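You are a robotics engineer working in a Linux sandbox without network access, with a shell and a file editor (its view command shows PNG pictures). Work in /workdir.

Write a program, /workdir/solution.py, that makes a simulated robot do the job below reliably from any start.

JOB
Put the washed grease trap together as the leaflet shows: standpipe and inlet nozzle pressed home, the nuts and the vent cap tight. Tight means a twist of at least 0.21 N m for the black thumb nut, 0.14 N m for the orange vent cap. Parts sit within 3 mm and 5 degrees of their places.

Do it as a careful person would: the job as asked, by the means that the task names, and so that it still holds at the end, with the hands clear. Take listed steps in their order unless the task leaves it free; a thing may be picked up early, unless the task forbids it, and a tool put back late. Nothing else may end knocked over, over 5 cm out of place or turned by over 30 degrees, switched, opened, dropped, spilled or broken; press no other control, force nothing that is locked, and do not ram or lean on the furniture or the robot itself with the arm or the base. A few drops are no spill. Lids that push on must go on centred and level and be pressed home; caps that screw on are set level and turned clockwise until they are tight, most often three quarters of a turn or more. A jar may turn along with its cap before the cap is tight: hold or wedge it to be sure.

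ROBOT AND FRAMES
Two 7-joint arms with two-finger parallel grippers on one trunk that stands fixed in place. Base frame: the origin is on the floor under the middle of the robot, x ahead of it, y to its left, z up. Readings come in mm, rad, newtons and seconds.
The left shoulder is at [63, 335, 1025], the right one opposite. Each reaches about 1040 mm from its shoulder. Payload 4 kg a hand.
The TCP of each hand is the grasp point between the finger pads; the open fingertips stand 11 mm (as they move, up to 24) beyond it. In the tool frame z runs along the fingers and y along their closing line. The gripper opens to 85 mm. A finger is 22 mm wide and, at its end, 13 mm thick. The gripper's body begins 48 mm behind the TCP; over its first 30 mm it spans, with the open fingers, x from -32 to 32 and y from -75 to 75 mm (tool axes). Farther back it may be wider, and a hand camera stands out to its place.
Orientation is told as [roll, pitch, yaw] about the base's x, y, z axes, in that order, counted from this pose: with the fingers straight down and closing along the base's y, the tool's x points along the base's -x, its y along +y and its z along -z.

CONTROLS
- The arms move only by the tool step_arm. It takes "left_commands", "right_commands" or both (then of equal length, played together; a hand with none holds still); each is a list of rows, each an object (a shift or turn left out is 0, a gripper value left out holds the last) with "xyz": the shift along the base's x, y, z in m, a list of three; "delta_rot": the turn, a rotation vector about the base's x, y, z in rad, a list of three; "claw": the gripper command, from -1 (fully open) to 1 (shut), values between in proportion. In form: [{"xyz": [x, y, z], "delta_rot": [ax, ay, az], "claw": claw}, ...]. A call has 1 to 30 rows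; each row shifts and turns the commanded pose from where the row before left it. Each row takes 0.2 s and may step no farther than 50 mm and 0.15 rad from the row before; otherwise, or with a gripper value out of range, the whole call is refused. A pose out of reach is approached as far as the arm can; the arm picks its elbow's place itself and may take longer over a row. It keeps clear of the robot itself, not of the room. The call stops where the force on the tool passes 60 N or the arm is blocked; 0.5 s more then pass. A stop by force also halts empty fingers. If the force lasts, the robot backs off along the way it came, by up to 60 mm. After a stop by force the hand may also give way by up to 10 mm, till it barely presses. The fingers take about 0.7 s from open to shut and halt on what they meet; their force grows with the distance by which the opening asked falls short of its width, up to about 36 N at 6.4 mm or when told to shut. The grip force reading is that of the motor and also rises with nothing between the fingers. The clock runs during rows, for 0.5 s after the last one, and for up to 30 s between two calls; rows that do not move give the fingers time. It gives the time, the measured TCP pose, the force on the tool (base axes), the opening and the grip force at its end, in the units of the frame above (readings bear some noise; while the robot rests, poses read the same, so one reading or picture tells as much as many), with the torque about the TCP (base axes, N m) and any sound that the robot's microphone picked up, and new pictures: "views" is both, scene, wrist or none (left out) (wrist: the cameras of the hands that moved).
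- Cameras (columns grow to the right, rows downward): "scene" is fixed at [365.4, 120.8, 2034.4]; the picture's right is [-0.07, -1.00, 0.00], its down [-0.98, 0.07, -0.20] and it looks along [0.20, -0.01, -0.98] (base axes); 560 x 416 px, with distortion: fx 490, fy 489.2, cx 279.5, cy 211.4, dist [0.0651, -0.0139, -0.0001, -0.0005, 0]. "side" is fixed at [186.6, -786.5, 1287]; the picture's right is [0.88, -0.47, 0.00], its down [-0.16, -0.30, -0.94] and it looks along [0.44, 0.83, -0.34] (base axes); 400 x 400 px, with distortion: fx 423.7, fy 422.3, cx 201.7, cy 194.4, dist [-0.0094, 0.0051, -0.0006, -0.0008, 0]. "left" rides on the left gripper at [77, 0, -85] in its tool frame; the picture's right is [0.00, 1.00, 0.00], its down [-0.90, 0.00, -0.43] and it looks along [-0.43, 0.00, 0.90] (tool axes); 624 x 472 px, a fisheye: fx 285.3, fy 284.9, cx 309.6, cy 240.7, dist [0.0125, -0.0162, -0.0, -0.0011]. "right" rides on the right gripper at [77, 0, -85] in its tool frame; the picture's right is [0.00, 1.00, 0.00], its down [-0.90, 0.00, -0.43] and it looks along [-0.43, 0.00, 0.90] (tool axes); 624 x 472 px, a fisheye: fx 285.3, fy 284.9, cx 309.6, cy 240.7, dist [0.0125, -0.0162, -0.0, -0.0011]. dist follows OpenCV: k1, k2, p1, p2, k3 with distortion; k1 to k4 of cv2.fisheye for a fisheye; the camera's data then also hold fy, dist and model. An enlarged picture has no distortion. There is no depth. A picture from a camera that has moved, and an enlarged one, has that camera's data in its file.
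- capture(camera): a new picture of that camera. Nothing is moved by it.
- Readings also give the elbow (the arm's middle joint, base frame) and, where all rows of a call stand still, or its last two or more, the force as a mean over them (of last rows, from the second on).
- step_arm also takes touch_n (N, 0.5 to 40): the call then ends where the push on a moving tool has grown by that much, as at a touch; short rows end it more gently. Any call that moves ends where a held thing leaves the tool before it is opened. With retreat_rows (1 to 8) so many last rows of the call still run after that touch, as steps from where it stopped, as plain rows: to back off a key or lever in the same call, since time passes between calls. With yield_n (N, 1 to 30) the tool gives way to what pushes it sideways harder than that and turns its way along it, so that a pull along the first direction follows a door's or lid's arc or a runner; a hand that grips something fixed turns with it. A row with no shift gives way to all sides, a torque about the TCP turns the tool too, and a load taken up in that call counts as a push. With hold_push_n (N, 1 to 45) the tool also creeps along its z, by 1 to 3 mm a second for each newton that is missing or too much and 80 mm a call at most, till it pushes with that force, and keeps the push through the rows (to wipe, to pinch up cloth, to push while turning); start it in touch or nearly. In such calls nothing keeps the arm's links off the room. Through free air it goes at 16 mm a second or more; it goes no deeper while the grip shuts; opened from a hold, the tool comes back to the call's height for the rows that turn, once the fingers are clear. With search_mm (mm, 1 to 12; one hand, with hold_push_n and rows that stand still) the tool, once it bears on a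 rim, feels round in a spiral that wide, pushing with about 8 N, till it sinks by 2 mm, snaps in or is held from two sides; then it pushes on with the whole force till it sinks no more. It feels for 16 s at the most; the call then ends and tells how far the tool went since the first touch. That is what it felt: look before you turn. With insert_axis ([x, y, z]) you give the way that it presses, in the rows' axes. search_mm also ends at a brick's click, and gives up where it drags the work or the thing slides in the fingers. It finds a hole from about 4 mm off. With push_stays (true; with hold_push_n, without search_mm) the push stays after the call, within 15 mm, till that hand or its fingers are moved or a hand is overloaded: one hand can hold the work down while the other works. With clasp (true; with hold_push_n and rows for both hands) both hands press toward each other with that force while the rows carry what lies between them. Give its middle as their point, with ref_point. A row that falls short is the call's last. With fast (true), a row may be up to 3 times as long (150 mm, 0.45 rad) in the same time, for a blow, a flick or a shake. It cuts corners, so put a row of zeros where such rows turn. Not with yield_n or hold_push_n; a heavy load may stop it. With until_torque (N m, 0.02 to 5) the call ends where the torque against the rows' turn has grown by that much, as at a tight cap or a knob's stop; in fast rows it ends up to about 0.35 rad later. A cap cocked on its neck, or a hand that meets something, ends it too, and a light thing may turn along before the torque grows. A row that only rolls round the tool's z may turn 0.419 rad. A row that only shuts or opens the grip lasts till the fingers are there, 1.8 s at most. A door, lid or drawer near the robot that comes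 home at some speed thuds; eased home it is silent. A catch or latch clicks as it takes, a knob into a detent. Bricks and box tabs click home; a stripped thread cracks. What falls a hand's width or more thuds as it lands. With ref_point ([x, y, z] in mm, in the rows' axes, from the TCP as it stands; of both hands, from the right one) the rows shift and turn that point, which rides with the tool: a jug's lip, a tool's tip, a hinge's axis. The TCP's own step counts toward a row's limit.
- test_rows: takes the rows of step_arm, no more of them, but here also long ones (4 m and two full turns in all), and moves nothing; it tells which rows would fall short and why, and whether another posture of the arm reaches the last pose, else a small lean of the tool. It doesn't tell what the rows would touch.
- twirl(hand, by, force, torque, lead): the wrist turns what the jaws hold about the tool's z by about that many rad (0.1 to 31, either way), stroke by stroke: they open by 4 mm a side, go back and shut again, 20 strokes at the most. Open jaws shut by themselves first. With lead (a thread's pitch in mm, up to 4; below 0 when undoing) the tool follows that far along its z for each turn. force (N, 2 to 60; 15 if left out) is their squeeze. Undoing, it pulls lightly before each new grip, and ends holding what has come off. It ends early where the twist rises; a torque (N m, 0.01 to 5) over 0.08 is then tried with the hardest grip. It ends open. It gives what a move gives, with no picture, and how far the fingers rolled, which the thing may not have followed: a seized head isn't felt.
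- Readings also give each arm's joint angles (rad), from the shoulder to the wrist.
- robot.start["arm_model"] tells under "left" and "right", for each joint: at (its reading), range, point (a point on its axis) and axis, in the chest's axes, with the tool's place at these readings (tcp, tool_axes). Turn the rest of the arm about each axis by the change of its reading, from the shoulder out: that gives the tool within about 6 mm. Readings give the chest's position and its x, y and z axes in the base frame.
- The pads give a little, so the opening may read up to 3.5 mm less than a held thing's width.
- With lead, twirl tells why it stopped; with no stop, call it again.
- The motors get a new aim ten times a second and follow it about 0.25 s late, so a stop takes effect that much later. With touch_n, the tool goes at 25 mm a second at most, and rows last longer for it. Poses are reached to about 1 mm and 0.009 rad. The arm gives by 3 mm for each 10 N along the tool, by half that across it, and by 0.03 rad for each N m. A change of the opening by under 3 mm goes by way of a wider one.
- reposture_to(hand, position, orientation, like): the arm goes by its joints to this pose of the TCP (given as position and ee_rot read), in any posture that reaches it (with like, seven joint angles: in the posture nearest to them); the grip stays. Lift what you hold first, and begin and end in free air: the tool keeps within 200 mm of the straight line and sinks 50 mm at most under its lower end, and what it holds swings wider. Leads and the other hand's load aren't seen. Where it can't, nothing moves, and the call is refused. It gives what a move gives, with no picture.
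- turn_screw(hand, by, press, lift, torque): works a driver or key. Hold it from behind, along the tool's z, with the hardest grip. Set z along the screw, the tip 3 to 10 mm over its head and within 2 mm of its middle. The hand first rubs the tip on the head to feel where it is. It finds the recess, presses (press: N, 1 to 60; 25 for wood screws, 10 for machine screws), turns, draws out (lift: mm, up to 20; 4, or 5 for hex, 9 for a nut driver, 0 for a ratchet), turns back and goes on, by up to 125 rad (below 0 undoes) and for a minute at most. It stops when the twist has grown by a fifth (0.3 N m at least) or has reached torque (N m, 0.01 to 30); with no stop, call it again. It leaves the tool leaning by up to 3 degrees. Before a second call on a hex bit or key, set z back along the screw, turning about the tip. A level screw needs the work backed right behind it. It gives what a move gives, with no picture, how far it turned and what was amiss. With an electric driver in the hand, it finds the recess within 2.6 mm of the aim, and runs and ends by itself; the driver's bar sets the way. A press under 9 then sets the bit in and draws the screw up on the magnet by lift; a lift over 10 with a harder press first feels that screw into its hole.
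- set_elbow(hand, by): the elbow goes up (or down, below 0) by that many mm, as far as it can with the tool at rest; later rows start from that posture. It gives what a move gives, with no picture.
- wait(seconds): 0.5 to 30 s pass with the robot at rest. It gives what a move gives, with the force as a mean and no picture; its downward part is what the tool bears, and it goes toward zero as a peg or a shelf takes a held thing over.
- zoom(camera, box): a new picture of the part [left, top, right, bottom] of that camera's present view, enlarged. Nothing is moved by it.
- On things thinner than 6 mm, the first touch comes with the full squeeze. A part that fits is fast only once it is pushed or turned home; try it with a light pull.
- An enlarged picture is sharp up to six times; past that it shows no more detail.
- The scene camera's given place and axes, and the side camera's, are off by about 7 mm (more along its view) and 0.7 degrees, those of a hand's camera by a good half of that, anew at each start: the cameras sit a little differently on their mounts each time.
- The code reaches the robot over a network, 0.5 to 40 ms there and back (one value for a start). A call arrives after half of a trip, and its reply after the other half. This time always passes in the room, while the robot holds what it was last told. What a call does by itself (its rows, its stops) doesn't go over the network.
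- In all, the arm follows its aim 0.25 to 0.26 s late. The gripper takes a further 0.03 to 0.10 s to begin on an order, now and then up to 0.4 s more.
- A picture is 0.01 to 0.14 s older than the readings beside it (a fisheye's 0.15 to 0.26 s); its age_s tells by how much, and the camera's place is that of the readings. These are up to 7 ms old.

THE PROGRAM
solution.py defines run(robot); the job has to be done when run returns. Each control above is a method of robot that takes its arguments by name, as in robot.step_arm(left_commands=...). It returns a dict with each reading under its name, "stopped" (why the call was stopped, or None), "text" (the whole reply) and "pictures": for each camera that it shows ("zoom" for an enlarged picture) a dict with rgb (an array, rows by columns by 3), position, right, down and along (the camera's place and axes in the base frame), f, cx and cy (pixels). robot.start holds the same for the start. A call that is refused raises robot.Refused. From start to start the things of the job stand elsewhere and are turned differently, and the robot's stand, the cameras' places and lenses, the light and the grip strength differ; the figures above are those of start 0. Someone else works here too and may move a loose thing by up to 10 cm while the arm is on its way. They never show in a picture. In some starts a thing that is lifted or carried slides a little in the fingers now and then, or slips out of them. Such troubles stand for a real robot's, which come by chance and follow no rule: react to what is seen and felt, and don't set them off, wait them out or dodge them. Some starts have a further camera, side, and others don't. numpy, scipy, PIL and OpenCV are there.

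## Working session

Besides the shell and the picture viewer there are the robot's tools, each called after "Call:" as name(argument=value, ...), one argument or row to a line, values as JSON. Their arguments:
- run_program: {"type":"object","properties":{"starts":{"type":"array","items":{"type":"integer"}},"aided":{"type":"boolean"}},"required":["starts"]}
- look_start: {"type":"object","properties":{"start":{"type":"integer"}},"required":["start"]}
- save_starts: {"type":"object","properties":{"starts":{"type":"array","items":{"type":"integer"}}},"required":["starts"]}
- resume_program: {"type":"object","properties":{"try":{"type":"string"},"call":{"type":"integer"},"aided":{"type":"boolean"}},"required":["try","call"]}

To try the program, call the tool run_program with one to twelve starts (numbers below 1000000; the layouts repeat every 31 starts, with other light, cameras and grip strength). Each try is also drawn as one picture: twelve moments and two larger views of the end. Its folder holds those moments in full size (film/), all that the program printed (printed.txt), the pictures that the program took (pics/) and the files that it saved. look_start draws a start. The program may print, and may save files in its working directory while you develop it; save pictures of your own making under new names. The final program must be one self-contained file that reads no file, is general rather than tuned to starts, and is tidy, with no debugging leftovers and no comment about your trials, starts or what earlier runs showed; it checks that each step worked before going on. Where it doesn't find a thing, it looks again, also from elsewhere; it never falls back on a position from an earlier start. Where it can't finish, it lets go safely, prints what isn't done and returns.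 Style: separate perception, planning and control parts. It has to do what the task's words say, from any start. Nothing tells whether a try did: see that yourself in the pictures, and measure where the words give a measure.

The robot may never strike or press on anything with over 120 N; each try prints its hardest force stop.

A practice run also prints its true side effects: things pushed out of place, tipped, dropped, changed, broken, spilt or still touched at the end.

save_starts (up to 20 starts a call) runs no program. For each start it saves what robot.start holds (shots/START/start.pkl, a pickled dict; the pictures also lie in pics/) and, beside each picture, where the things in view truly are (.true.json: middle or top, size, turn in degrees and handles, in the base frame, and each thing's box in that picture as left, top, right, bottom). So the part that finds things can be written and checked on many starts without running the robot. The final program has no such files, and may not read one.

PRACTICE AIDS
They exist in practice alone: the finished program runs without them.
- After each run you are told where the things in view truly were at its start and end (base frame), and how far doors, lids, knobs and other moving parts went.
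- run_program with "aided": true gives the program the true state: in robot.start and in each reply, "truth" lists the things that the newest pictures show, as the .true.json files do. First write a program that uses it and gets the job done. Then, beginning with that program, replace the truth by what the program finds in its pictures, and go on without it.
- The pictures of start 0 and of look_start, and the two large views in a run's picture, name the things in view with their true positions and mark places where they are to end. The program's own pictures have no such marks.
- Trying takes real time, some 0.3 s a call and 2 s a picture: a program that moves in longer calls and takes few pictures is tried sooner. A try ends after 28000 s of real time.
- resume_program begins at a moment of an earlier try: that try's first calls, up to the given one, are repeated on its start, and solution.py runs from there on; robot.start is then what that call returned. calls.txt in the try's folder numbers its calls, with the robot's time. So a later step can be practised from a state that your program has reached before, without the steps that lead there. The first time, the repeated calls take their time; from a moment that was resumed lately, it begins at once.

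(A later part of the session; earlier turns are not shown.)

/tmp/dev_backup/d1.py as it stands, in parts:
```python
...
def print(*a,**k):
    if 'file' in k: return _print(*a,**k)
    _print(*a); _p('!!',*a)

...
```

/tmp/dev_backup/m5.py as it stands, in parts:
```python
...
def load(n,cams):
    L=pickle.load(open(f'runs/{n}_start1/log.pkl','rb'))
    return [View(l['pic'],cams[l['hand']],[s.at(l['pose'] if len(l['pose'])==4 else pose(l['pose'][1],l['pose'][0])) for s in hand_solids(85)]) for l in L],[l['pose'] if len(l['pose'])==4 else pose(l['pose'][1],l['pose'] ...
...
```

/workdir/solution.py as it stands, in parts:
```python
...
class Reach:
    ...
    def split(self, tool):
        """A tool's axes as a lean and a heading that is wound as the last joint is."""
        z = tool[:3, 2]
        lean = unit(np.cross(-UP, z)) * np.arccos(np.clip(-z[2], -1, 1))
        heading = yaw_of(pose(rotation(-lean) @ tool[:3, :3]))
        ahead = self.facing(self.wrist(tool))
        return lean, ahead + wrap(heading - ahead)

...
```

Call:
run_program(
  starts=[15528,13440,18926,21702,17211,24105],
)

```text
start 15528: the program ran to its end; ended at 1913 s after 1088 calls; force stops 0; side effects: none; picture: runs/038_start15528/film.png
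truly, at the start (base frame, mm): steel grease trap tank middle [610.0, -86.0, 912.0], turned -92.0 degrees; green baffle middle [582.0, -293.0, 901.0], turned -90.0 degrees; yellow baffle middle [582.0, -383.0, 901.0], turned -90.0 degrees; green baffle middle [582.0, -338.0, 901.0], turned -90.0 degrees; red siphon bell middle [698.0, -619.0, 866.0], turned -67.0 degrees; steel strainer basket middle [732.0, -350.0, 875.0], turned 0.0 degrees; grey trap lid middle [710.0, 265.0, 859.0], turned -90.0 degrees; white standpipe middle [791.0, -565.0, 884.0], turned 16.0 degrees; black thumb nut middle [533.0, 135.0, 852.0], turned -104.0 degrees; black thumb nut middle [583.0, 206.0, 852.0], turned 159.0 degrees; black thumb nut middle [535.0, 453.0, 848.0], turned -93.0 degrees; black thumb nut middle [518.0, 282.0, 852.0], turned 135.0 degrees; blue inlet nozzle middle [522.0, -545.0, 867.0], turned -149.0 degrees; orange vent cap middle [571.0, 514.0, 849.0], turned -136.0 degrees; blue draining tray middle [652.0, 265.0, 846.0], turned -90.0 degrees
truly, at the end (base frame, mm): steel grease trap tank middle [610.0, -85.0, 912.0], turned -92.0 degrees; green baffle middle [612.0, -51.0, 904.0], turned -92.0 degrees; yellow baffle middle [611.0, -89.0, 904.0], turned -92.0 degrees; green baffle middle [609.0, -127.0, 904.0], turned -92.0 degrees; red siphon bell middle [607.0, -175.0, 916.0], turned 51.0 degrees; steel strainer basket middle [613.0, -2.0, 926.0], turned 88.0 degrees; grey trap lid middle [610.0, -86.0, 980.0], turned -92.0 degrees; white standpipe middle [607.0, -173.0, 891.0], turned -61.0 degrees; black thumb nut middle [529.0, 22.0, 978.0], turned 170.0 degrees; black thumb nut middle [690.0, -193.0, 978.0], turned 86.0 degrees; black thumb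 nut middle [522.0, -188.0, 978.0], turned 87.0 degrees; black thumb nut middle [697.0, 17.0, 978.0], turned 61.0 degrees; blue inlet nozzle middle [612.0, -3.0, 996.0], turned -91.0 degrees; orange vent cap middle [607.0, -174.0, 982.0], turned -168.0 degrees
the standpipe is not between the fingers; looking again

start 13440: the program ran to its end; ended at 1732 s after 1046 calls; force stops 0; side effects: none; picture: runs/038_start13440/film.png
truly, at the start (base frame, mm): steel grease trap tank middle [587.0, -24.0, 912.0], turned -92.0 degrees; green baffle middle [582.0, -243.0, 901.0], turned -90.0 degrees; yellow baffle middle [582.0, -333.0, 901.0], turned -90.0 degrees; green baffle middle [582.0, -288.0, 901.0], turned -90.0 degrees; red siphon bell middle [629.0, -528.0, 866.0], turned 61.0 degrees; steel strainer basket middle [732.0, -300.0, 875.0], turned 0.0 degrees; grey trap lid middle [710.0, 315.0, 859.0], turned -90.0 degrees; white standpipe middle [702.0, -425.0, 888.0], turned -90.0 degrees; black thumb nut middle [584.0, 179.0, 852.0], turned -78.0 degrees; black thumb nut middle [544.0, 228.0, 852.0], turned -3.0 degrees; black thumb nut middle [576.0, 449.0, 852.0], turned 46.0 degrees; black thumb nut middle [472.0, 404.0, 848.0], turned -107.0 degrees; blue inlet nozzle middle [562.0, -435.0, 871.0], turned -36.0 degrees; orange vent cap middle [534.0, 370.0, 853.0], turned 79.0 degrees; blue draining tray middle [652.0, 315.0, 846.0], turned -90.0 degrees
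truly, at the end (base frame, mm): steel grease trap tank middle [586.0, -24.0, 912.0], turned -92.0 degrees; green baffle middle [588.0, 9.0, 904.0], turned -92.0 degrees; yellow baffle middle [586.0, -27.0, 904.0], turned -92.0 degrees; green baffle middle [585.0, -66.0, 904.0], turned -92.0 degrees; grey trap lid middle [587.0, -24.0, 980.0], turned -92.0 degrees; white standpipe middle [583.0, -112.0, 891.0], turned 13.0 degrees; black thumb nut middle [505.0, 84.0, 978.0], turned -59.0 degrees; black thumb nut middle [666.0, -132.0, 978.0], turned -70.0 degrees; black thumb nut middle [498.0, -126.0, 978.0], turned -130.0 degrees; black thumb nut middle [673.0, 78.0, 978.0], turned -163.0 degrees; blue inlet nozzle middle [590.0, 59.0, 996.0], turned 21.0 degrees; orange vent cap middle [584.0, -112.0, 982.0], turned 32.0 degrees

start 18926: the program ran to its end; ended at 1903 s after 1111 calls; force stops 0; side effects: none; picture: runs/038_start18926/film.png
truly, at the start (base frame, mm): steel grease trap tank middle [644.0, 70.0, 912.0], turned -90.0 degrees; green baffle middle [632.0, -143.0, 901.0], turned -90.0 degrees; yellow baffle middle [632.0, -233.0, 901.0], turned -90.0 degrees; green baffle middle [632.0, -188.0, 901.0], turned -90.0 degrees; red siphon bell middle [656.0, -343.0, 870.0], turned 171.0 degrees; steel strainer basket middle [774.0, -272.0, 875.0], turned -161.0 degrees; grey trap lid middle [760.0, 415.0, 859.0], turned -90.0 degrees; white standpipe middle [778.0, -87.0, 884.0], turned -145.0 degrees; black thumb nut middle [628.0, 274.0, 852.0], turned -65.0 degrees; black thumb nut middle [676.0, 670.0, 848.0], turned -24.0 degrees; black thumb nut middle [628.0, 522.0, 852.0], turned 92.0 degrees; black thumb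 nut middle [574.0, 338.0, 852.0], turned -13.0 degrees; blue inlet nozzle middle [571.0, -362.0, 871.0], turned -175.0 degrees; orange vent cap middle [592.0, 655.0, 849.0], turned -137.0 degrees; blue draining tray middle [702.0, 415.0, 846.0], turned -90.0 degrees
truly, at the end (base frame, mm): steel grease trap tank middle [643.0, 70.0, 912.0], turned -90.0 degrees; green baffle middle [644.0, 105.0, 904.0], turned -90.0 degrees; yellow baffle middle [643.0, 67.0, 904.0], turned -90.0 degrees; green baffle middle [644.0, 28.0, 904.0], turned -90.0 degrees; steel strainer basket middle [642.0, 153.0, 926.0], turned -90.0 degrees; grey trap lid middle [643.0, 69.0, 980.0], turned -90.0 degrees; black thumb nut middle [559.0, 175.0, 978.0], turned -28.0 degrees; black thumb nut middle [559.0, -35.0, 978.0], turned -120.0 degrees; black thumb nut middle [727.0, 175.0, 978.0], turned 17.0 degrees; black thumb nut middle [727.0, -35.0, 978.0], turned -73.0 degrees; blue inlet nozzle middle [642.0, 152.0, 996.0], turned -146.0 degrees; orange vent cap middle [643.0, -19.0, 982.0], turned 164.0 degrees

start 21702: the program ran to its end; ended at 2235 s after 1274 calls; force stops 0; side effects: none; picture: runs/038_start21702/film.png
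truly, at the start (base frame, mm): steel grease trap tank middle [667.0, -72.0, 912.0], turned -86.0 degrees; green baffle middle [632.0, -293.0, 901.0], turned -90.0 degrees; yellow baffle middle [632.0, -383.0, 901.0], turned -90.0 degrees; green baffle middle [632.0, -338.0, 901.0], turned -90.0 degrees; red siphon bell middle [661.0, -562.0, 866.0], turned -3.0 degrees; steel strainer basket middle [782.0, -350.0, 875.0], turned 0.0 degrees; grey trap lid middle [760.0, 265.0, 859.0], turned -90.0 degrees; white standpipe middle [912.0, -432.0, 884.0], turned -4.0 degrees; black thumb nut middle [627.0, 124.0, 852.0], turned 106.0 degrees; black thumb nut middle [524.0, 413.0, 848.0], turned -106.0 degrees; black thumb nut middle [592.0, 265.0, 852.0], turned -90.0 degrees; black thumb nut middle [602.0, 381.0, 852.0], turned 90.0 degrees; blue inlet nozzle middle [595.0, -506.0, 871.0], turned 177.0 degrees; orange vent cap middle [652.0, 503.0, 849.0], turned 98.0 degrees
truly, at the end (base frame, mm): steel grease trap tank middle [667.0, -71.0, 912.0], turned -86.0 degrees; green baffle middle [664.0, -37.0, 904.0], turned -86.0 degrees; yellow baffle middle [667.0, -75.0, 904.0], turned -86.0 degrees; green baffle middle [670.0, -113.0, 904.0], turned -86.0 degrees; steel strainer basket middle [660.0, 14.0, 926.0], turned -86.0 degrees; grey trap lid middle [667.0, -72.0, 980.0], turned -86.0 degrees; white standpipe middle [673.0, -159.0, 891.0], turned 79.0 degrees; black thumb nut middle [575.0, 27.0, 978.0], turned 137.0 degrees; black thumb nut middle [591.0, -182.0, 978.0], turned -136.0 degrees; black thumb nut middle [758.0, -170.0, 978.0], turned -143.0 degrees; black thumb nut middle [742.0, 40.0, 978.0], turned -26.0 degrees; blue inlet nozzle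 middle [661.0, 11.0, 996.0], turned -135.0 degrees; orange vent cap middle [674.0, -159.0, 982.0], turned 9.0 degrees
the strainer basket slipped out of the fingers; looking again
the strainer basket slipped out of the fingers; looking again
the thumb nut was not gripped as it should be; looking again
the thumb nut slipped out of the fingers; looking again

start 17211: the program ran to its end; ended at 1922 s after 1080 calls; force stops 0; side effects: none; picture: runs/038_start17211/film.png
truly, at the start (base frame, mm): steel grease trap tank middle [618.0, -12.0, 912.0], turned -89.0 degrees; green baffle middle [582.0, -243.0, 901.0], turned -90.0 degrees; yellow baffle middle [582.0, -333.0, 901.0], turned -90.0 degrees; green baffle middle [582.0, -288.0, 901.0], turned -90.0 degrees; red siphon bell middle [606.0, -411.0, 870.0], turned -143.0 degrees; steel strainer basket middle [725.0, -330.0, 875.0], turned 4.0 degrees; grey trap lid middle [710.0, 315.0, 859.0], turned -90.0 degrees; white standpipe middle [722.0, -458.0, 888.0], turned 115.0 degrees; black thumb nut middle [471.0, 411.0, 848.0], turned 83.0 degrees; black thumb nut middle [550.0, 405.0, 852.0], turned 36.0 degrees; black thumb nut middle [542.0, 315.0, 852.0], turned -90.0 degrees; black thumb nut middle [584.0, 180.0, 852.0], turned -91.0 degrees; blue inlet nozzle middle [539.0, -429.0, 871.0], turned 169.0 degrees; orange vent cap middle [619.0, 533.0, 849.0], turned 104.0 degrees; grey draining tray middle [642.0, -345.0, 857.0], turned -90.0 degrees
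truly, at the end (base frame, mm): steel grease trap tank middle [617.0, -12.0, 912.0], turned -89.0 degrees; green baffle middle [617.0, 21.0, 904.0], turned -89.0 degrees; yellow baffle middle [617.0, -16.0, 904.0], turned -89.0 degrees; green baffle middle [619.0, -54.0, 904.0], turned -89.0 degrees; red siphon bell middle [619.0, -100.0, 916.0], turned -51.0 degrees; steel strainer basket middle [616.0, 72.0, 926.0], turned 91.0 degrees; grey trap lid middle [619.0, -11.0, 980.0], turned -89.0 degrees; white standpipe middle [619.0, -100.0, 891.0], turned -139.0 degrees; black thumb nut middle [535.0, -118.0, 978.0], turned -5.0 degrees; black thumb nut middle [700.0, 94.0, 978.0], turned -33.0 degrees; black thumb nut middle [703.0, -116.0, 978.0], turned -169.0 degrees; black thumb nut middle [532.0, 92.0, 978.0], turned 84.0 degrees; blue inlet nozzle middle [617.0, 72.0, 996.0], turned -141.0 degrees; orange vent cap middle [620.0, -99.0, 982.0], turned 45.0 degrees
the siphon bell is not between the fingers; looking again

start 24105: the program ran to its end; ended at 946 s after 586 calls; force stops 0; side effects: none; picture: runs/038_start24105/film.png
truly, at the start (base frame, mm): steel grease trap tank middle [576.0, 30.0, 912.0], turned -89.0 degrees; green baffle middle [582.0, -193.0, 901.0], turned -90.0 degrees; yellow baffle middle [582.0, -283.0, 901.0], turned -90.0 degrees; green baffle middle [582.0, -238.0, 901.0], turned -90.0 degrees; red siphon bell middle [647.0, -390.0, 870.0], turned 116.0 degrees; steel strainer basket middle [732.0, -250.0, 875.0], turned 0.0 degrees; grey trap lid middle [710.0, 365.0, 859.0], turned -90.0 degrees; white standpipe middle [867.0, -397.0, 884.0], turned 19.0 degrees; black thumb nut middle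 [508.0, 230.0, 852.0], turned -57.0 degrees; black thumb nut middle [581.0, 246.0, 852.0], turned 57.0 degrees; black thumb nut middle [472.0, 438.0, 848.0], turned 114.0 degrees; black thumb nut middle [560.0, 427.0, 852.0], turned 39.0 degrees; blue inlet nozzle middle [516.0, -354.0, 871.0], turned -22.0 degrees; orange vent cap middle [562.0, 364.0, 853.0], turned -140.0 degrees; grey draining tray middle [642.0, -295.0, 857.0], turned -90.0 degrees; blue draining tray middle [652.0, 365.0, 846.0], turned -90.0 degrees
truly, at the end (base frame, mm): steel grease trap tank middle [580.0, 31.0, 912.0], turned -88.0 degrees; green baffle middle [578.0, 64.0, 904.0], turned -88.0 degrees; yellow baffle middle [580.0, 27.0, 904.0], turned -88.0 degrees; green baffle middle [583.0, -11.0, 904.0], turned -88.0 degrees; red siphon bell middle [647.0, -390.0, 870.0], turned 116.0 degrees; steel strainer basket middle [732.0, -250.0, 875.0], turned 0.0 degrees; grey trap lid middle [710.0, 365.0, 859.0], turned -90.0 degrees; white standpipe middle [887.0, -382.0, 856.0], turned 87.0 degrees; black thumb nut middle [508.0, 230.0, 852.0], turned -57.0 degrees; black thumb nut middle [581.0, 246.0, 852.0], turned 57.0 degrees; black thumb nut middle [472.0, 438.0, 848.0], turned 114.0 degrees; black thumb nut middle [560.0, 427.0, 852.0], turned 39.0 degrees; blue inlet nozzle middle [516.0, -354.0, 871.0], turned -22.0 degrees; orange vent cap middle [562.0, 364.0, 853.0], turned -140.0 degrees
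the standpipe does not go into its place; trying again
the standpipe is not where it was; looking again
Stopped: no standpipe was found. Not done: standpipe, siphon bell, strainer basket, lid, thumb nut, thumb nut, thumb nut, thumb nut, vent cap, inlet nozzle.
```

```bash
cd /workdir; cmp solution.py runs/038_start24105/solution.py && echo same; for d in runs/038_*; do echo "== $d"; cat $d/printed.txt; done; python3 - <<'E'
import glob,json,os
d='runs/038_start24105'
fs=sorted(glob.glob(d+'/pics/*.json'),key=lambda f:int(os.path.basename(f).split('_')[0]))
for f in fs:
    k=int(os.path.basename(f).split('_')[0]); j=json.load(open(f))
    if 270<k<470: print(os.path.basename(f)[:-5],[round(x) for x in j.get('position',[])],end='; ')
E
```

```text
same
== runs/038_start13440
== runs/038_start15528
the standpipe is not between the fingers; looking again
== runs/038_start17211
the siphon bell is not between the fingers; looking again
== runs/038_start18926
== runs/038_start21702
the strainer basket slipped out of the fingers; looking again
the strainer basket slipped out of the fingers; looking again
the thumb nut was not gripped as it should be; looking again
the thumb nut slipped out of the fingers; looking again
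== runs/038_start24105
the standpipe does not go into its place; trying again
the standpipe is not where it was; looking again
Stopped: no standpipe was found. Not done: standpipe, siphon bell, strainer basket, lid, thumb nut, thumb nut, thumb nut, thumb nut, vent cap, inlet nozzle.
271_zoom [639, -241, 1058]; 284_zoom [636, -12, 1215]; 287_zoom [470, 338, 1261]; 289_right [636, -12, 1215]; 291_zoom [470, 338, 1261]; 294_zoom [635, -12, 1187]; 296_zoom [470, 338, 1261]; 307_zoom [636, -11, 1092]; 310_zoom [636, -12, 1132]; 312_zoom [470, 338, 1261]; 316_zoom [890, -395, 1136]; 321_zoom [891, -398, 1037]; 329_zoom [541, -123, 1198]; 331_zoom [470, 338, 1261]; 333_right [541, -123, 1198]; 335_zoom [470, 338, 1261]; 343_zoom [558, -66, 1068]; 345_zoom [470, 338, 1261]; 361_zoom [492, -129, 1191]; 363_zoom [470, 338, 1261]; 365_right [492, -128, 1191]; 367_zoom [470, 338, 1261]; 370_zoom [562, -64, 1062]; 372_zoom [470, 338, 1261]; 388_zoom [492, -129, 1193]; 390_zoom [470, 338, 1261]; 392_right [492, -129, 1193]; 394_zoom [470, 338, 1261]; 397_zoom [561, -63, 1062]; 399_zoom [470, 338, 1261]; 415_zoom [494, -129, 1195]; 417_zoom [470, 338, 1261]; 419_right [494, -129, 1195]; 421_zoom [470, 338, 1261]; 424_zoom [562, -63, 1066]; 426_zoom [470, 338, 1261]; 445_zoom [848, -399, 1064]; 454_zoom [888, -398, 1135]; 458_right [771, -392, 1141]; 461_right [838, -402, 1178]; 464_right [812, -428, 1215]; 467_right [843, -385, 1129]; 
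```

View /workdir/runs/038_start24105/film.png

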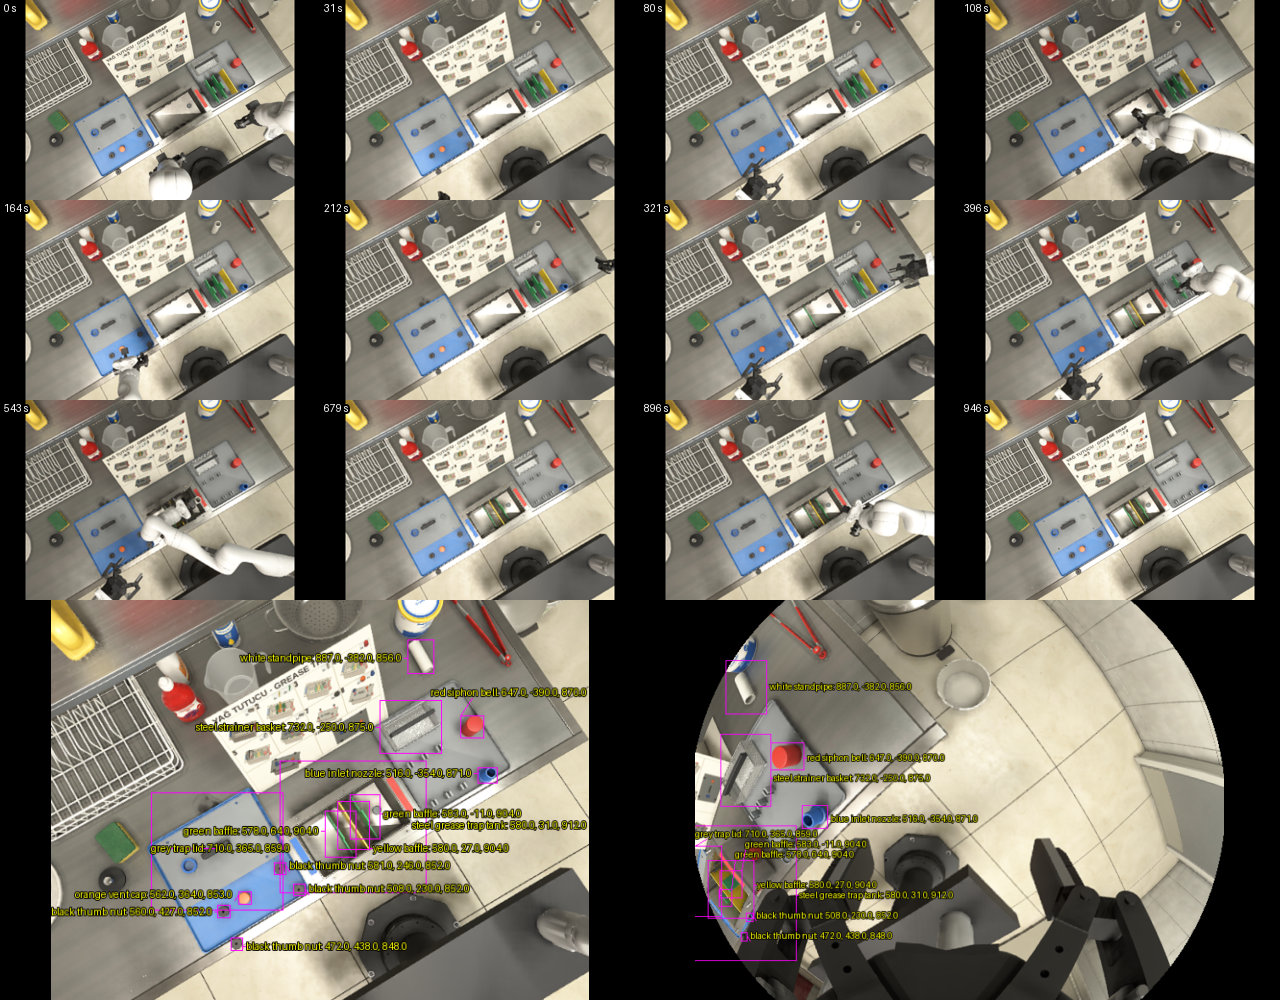

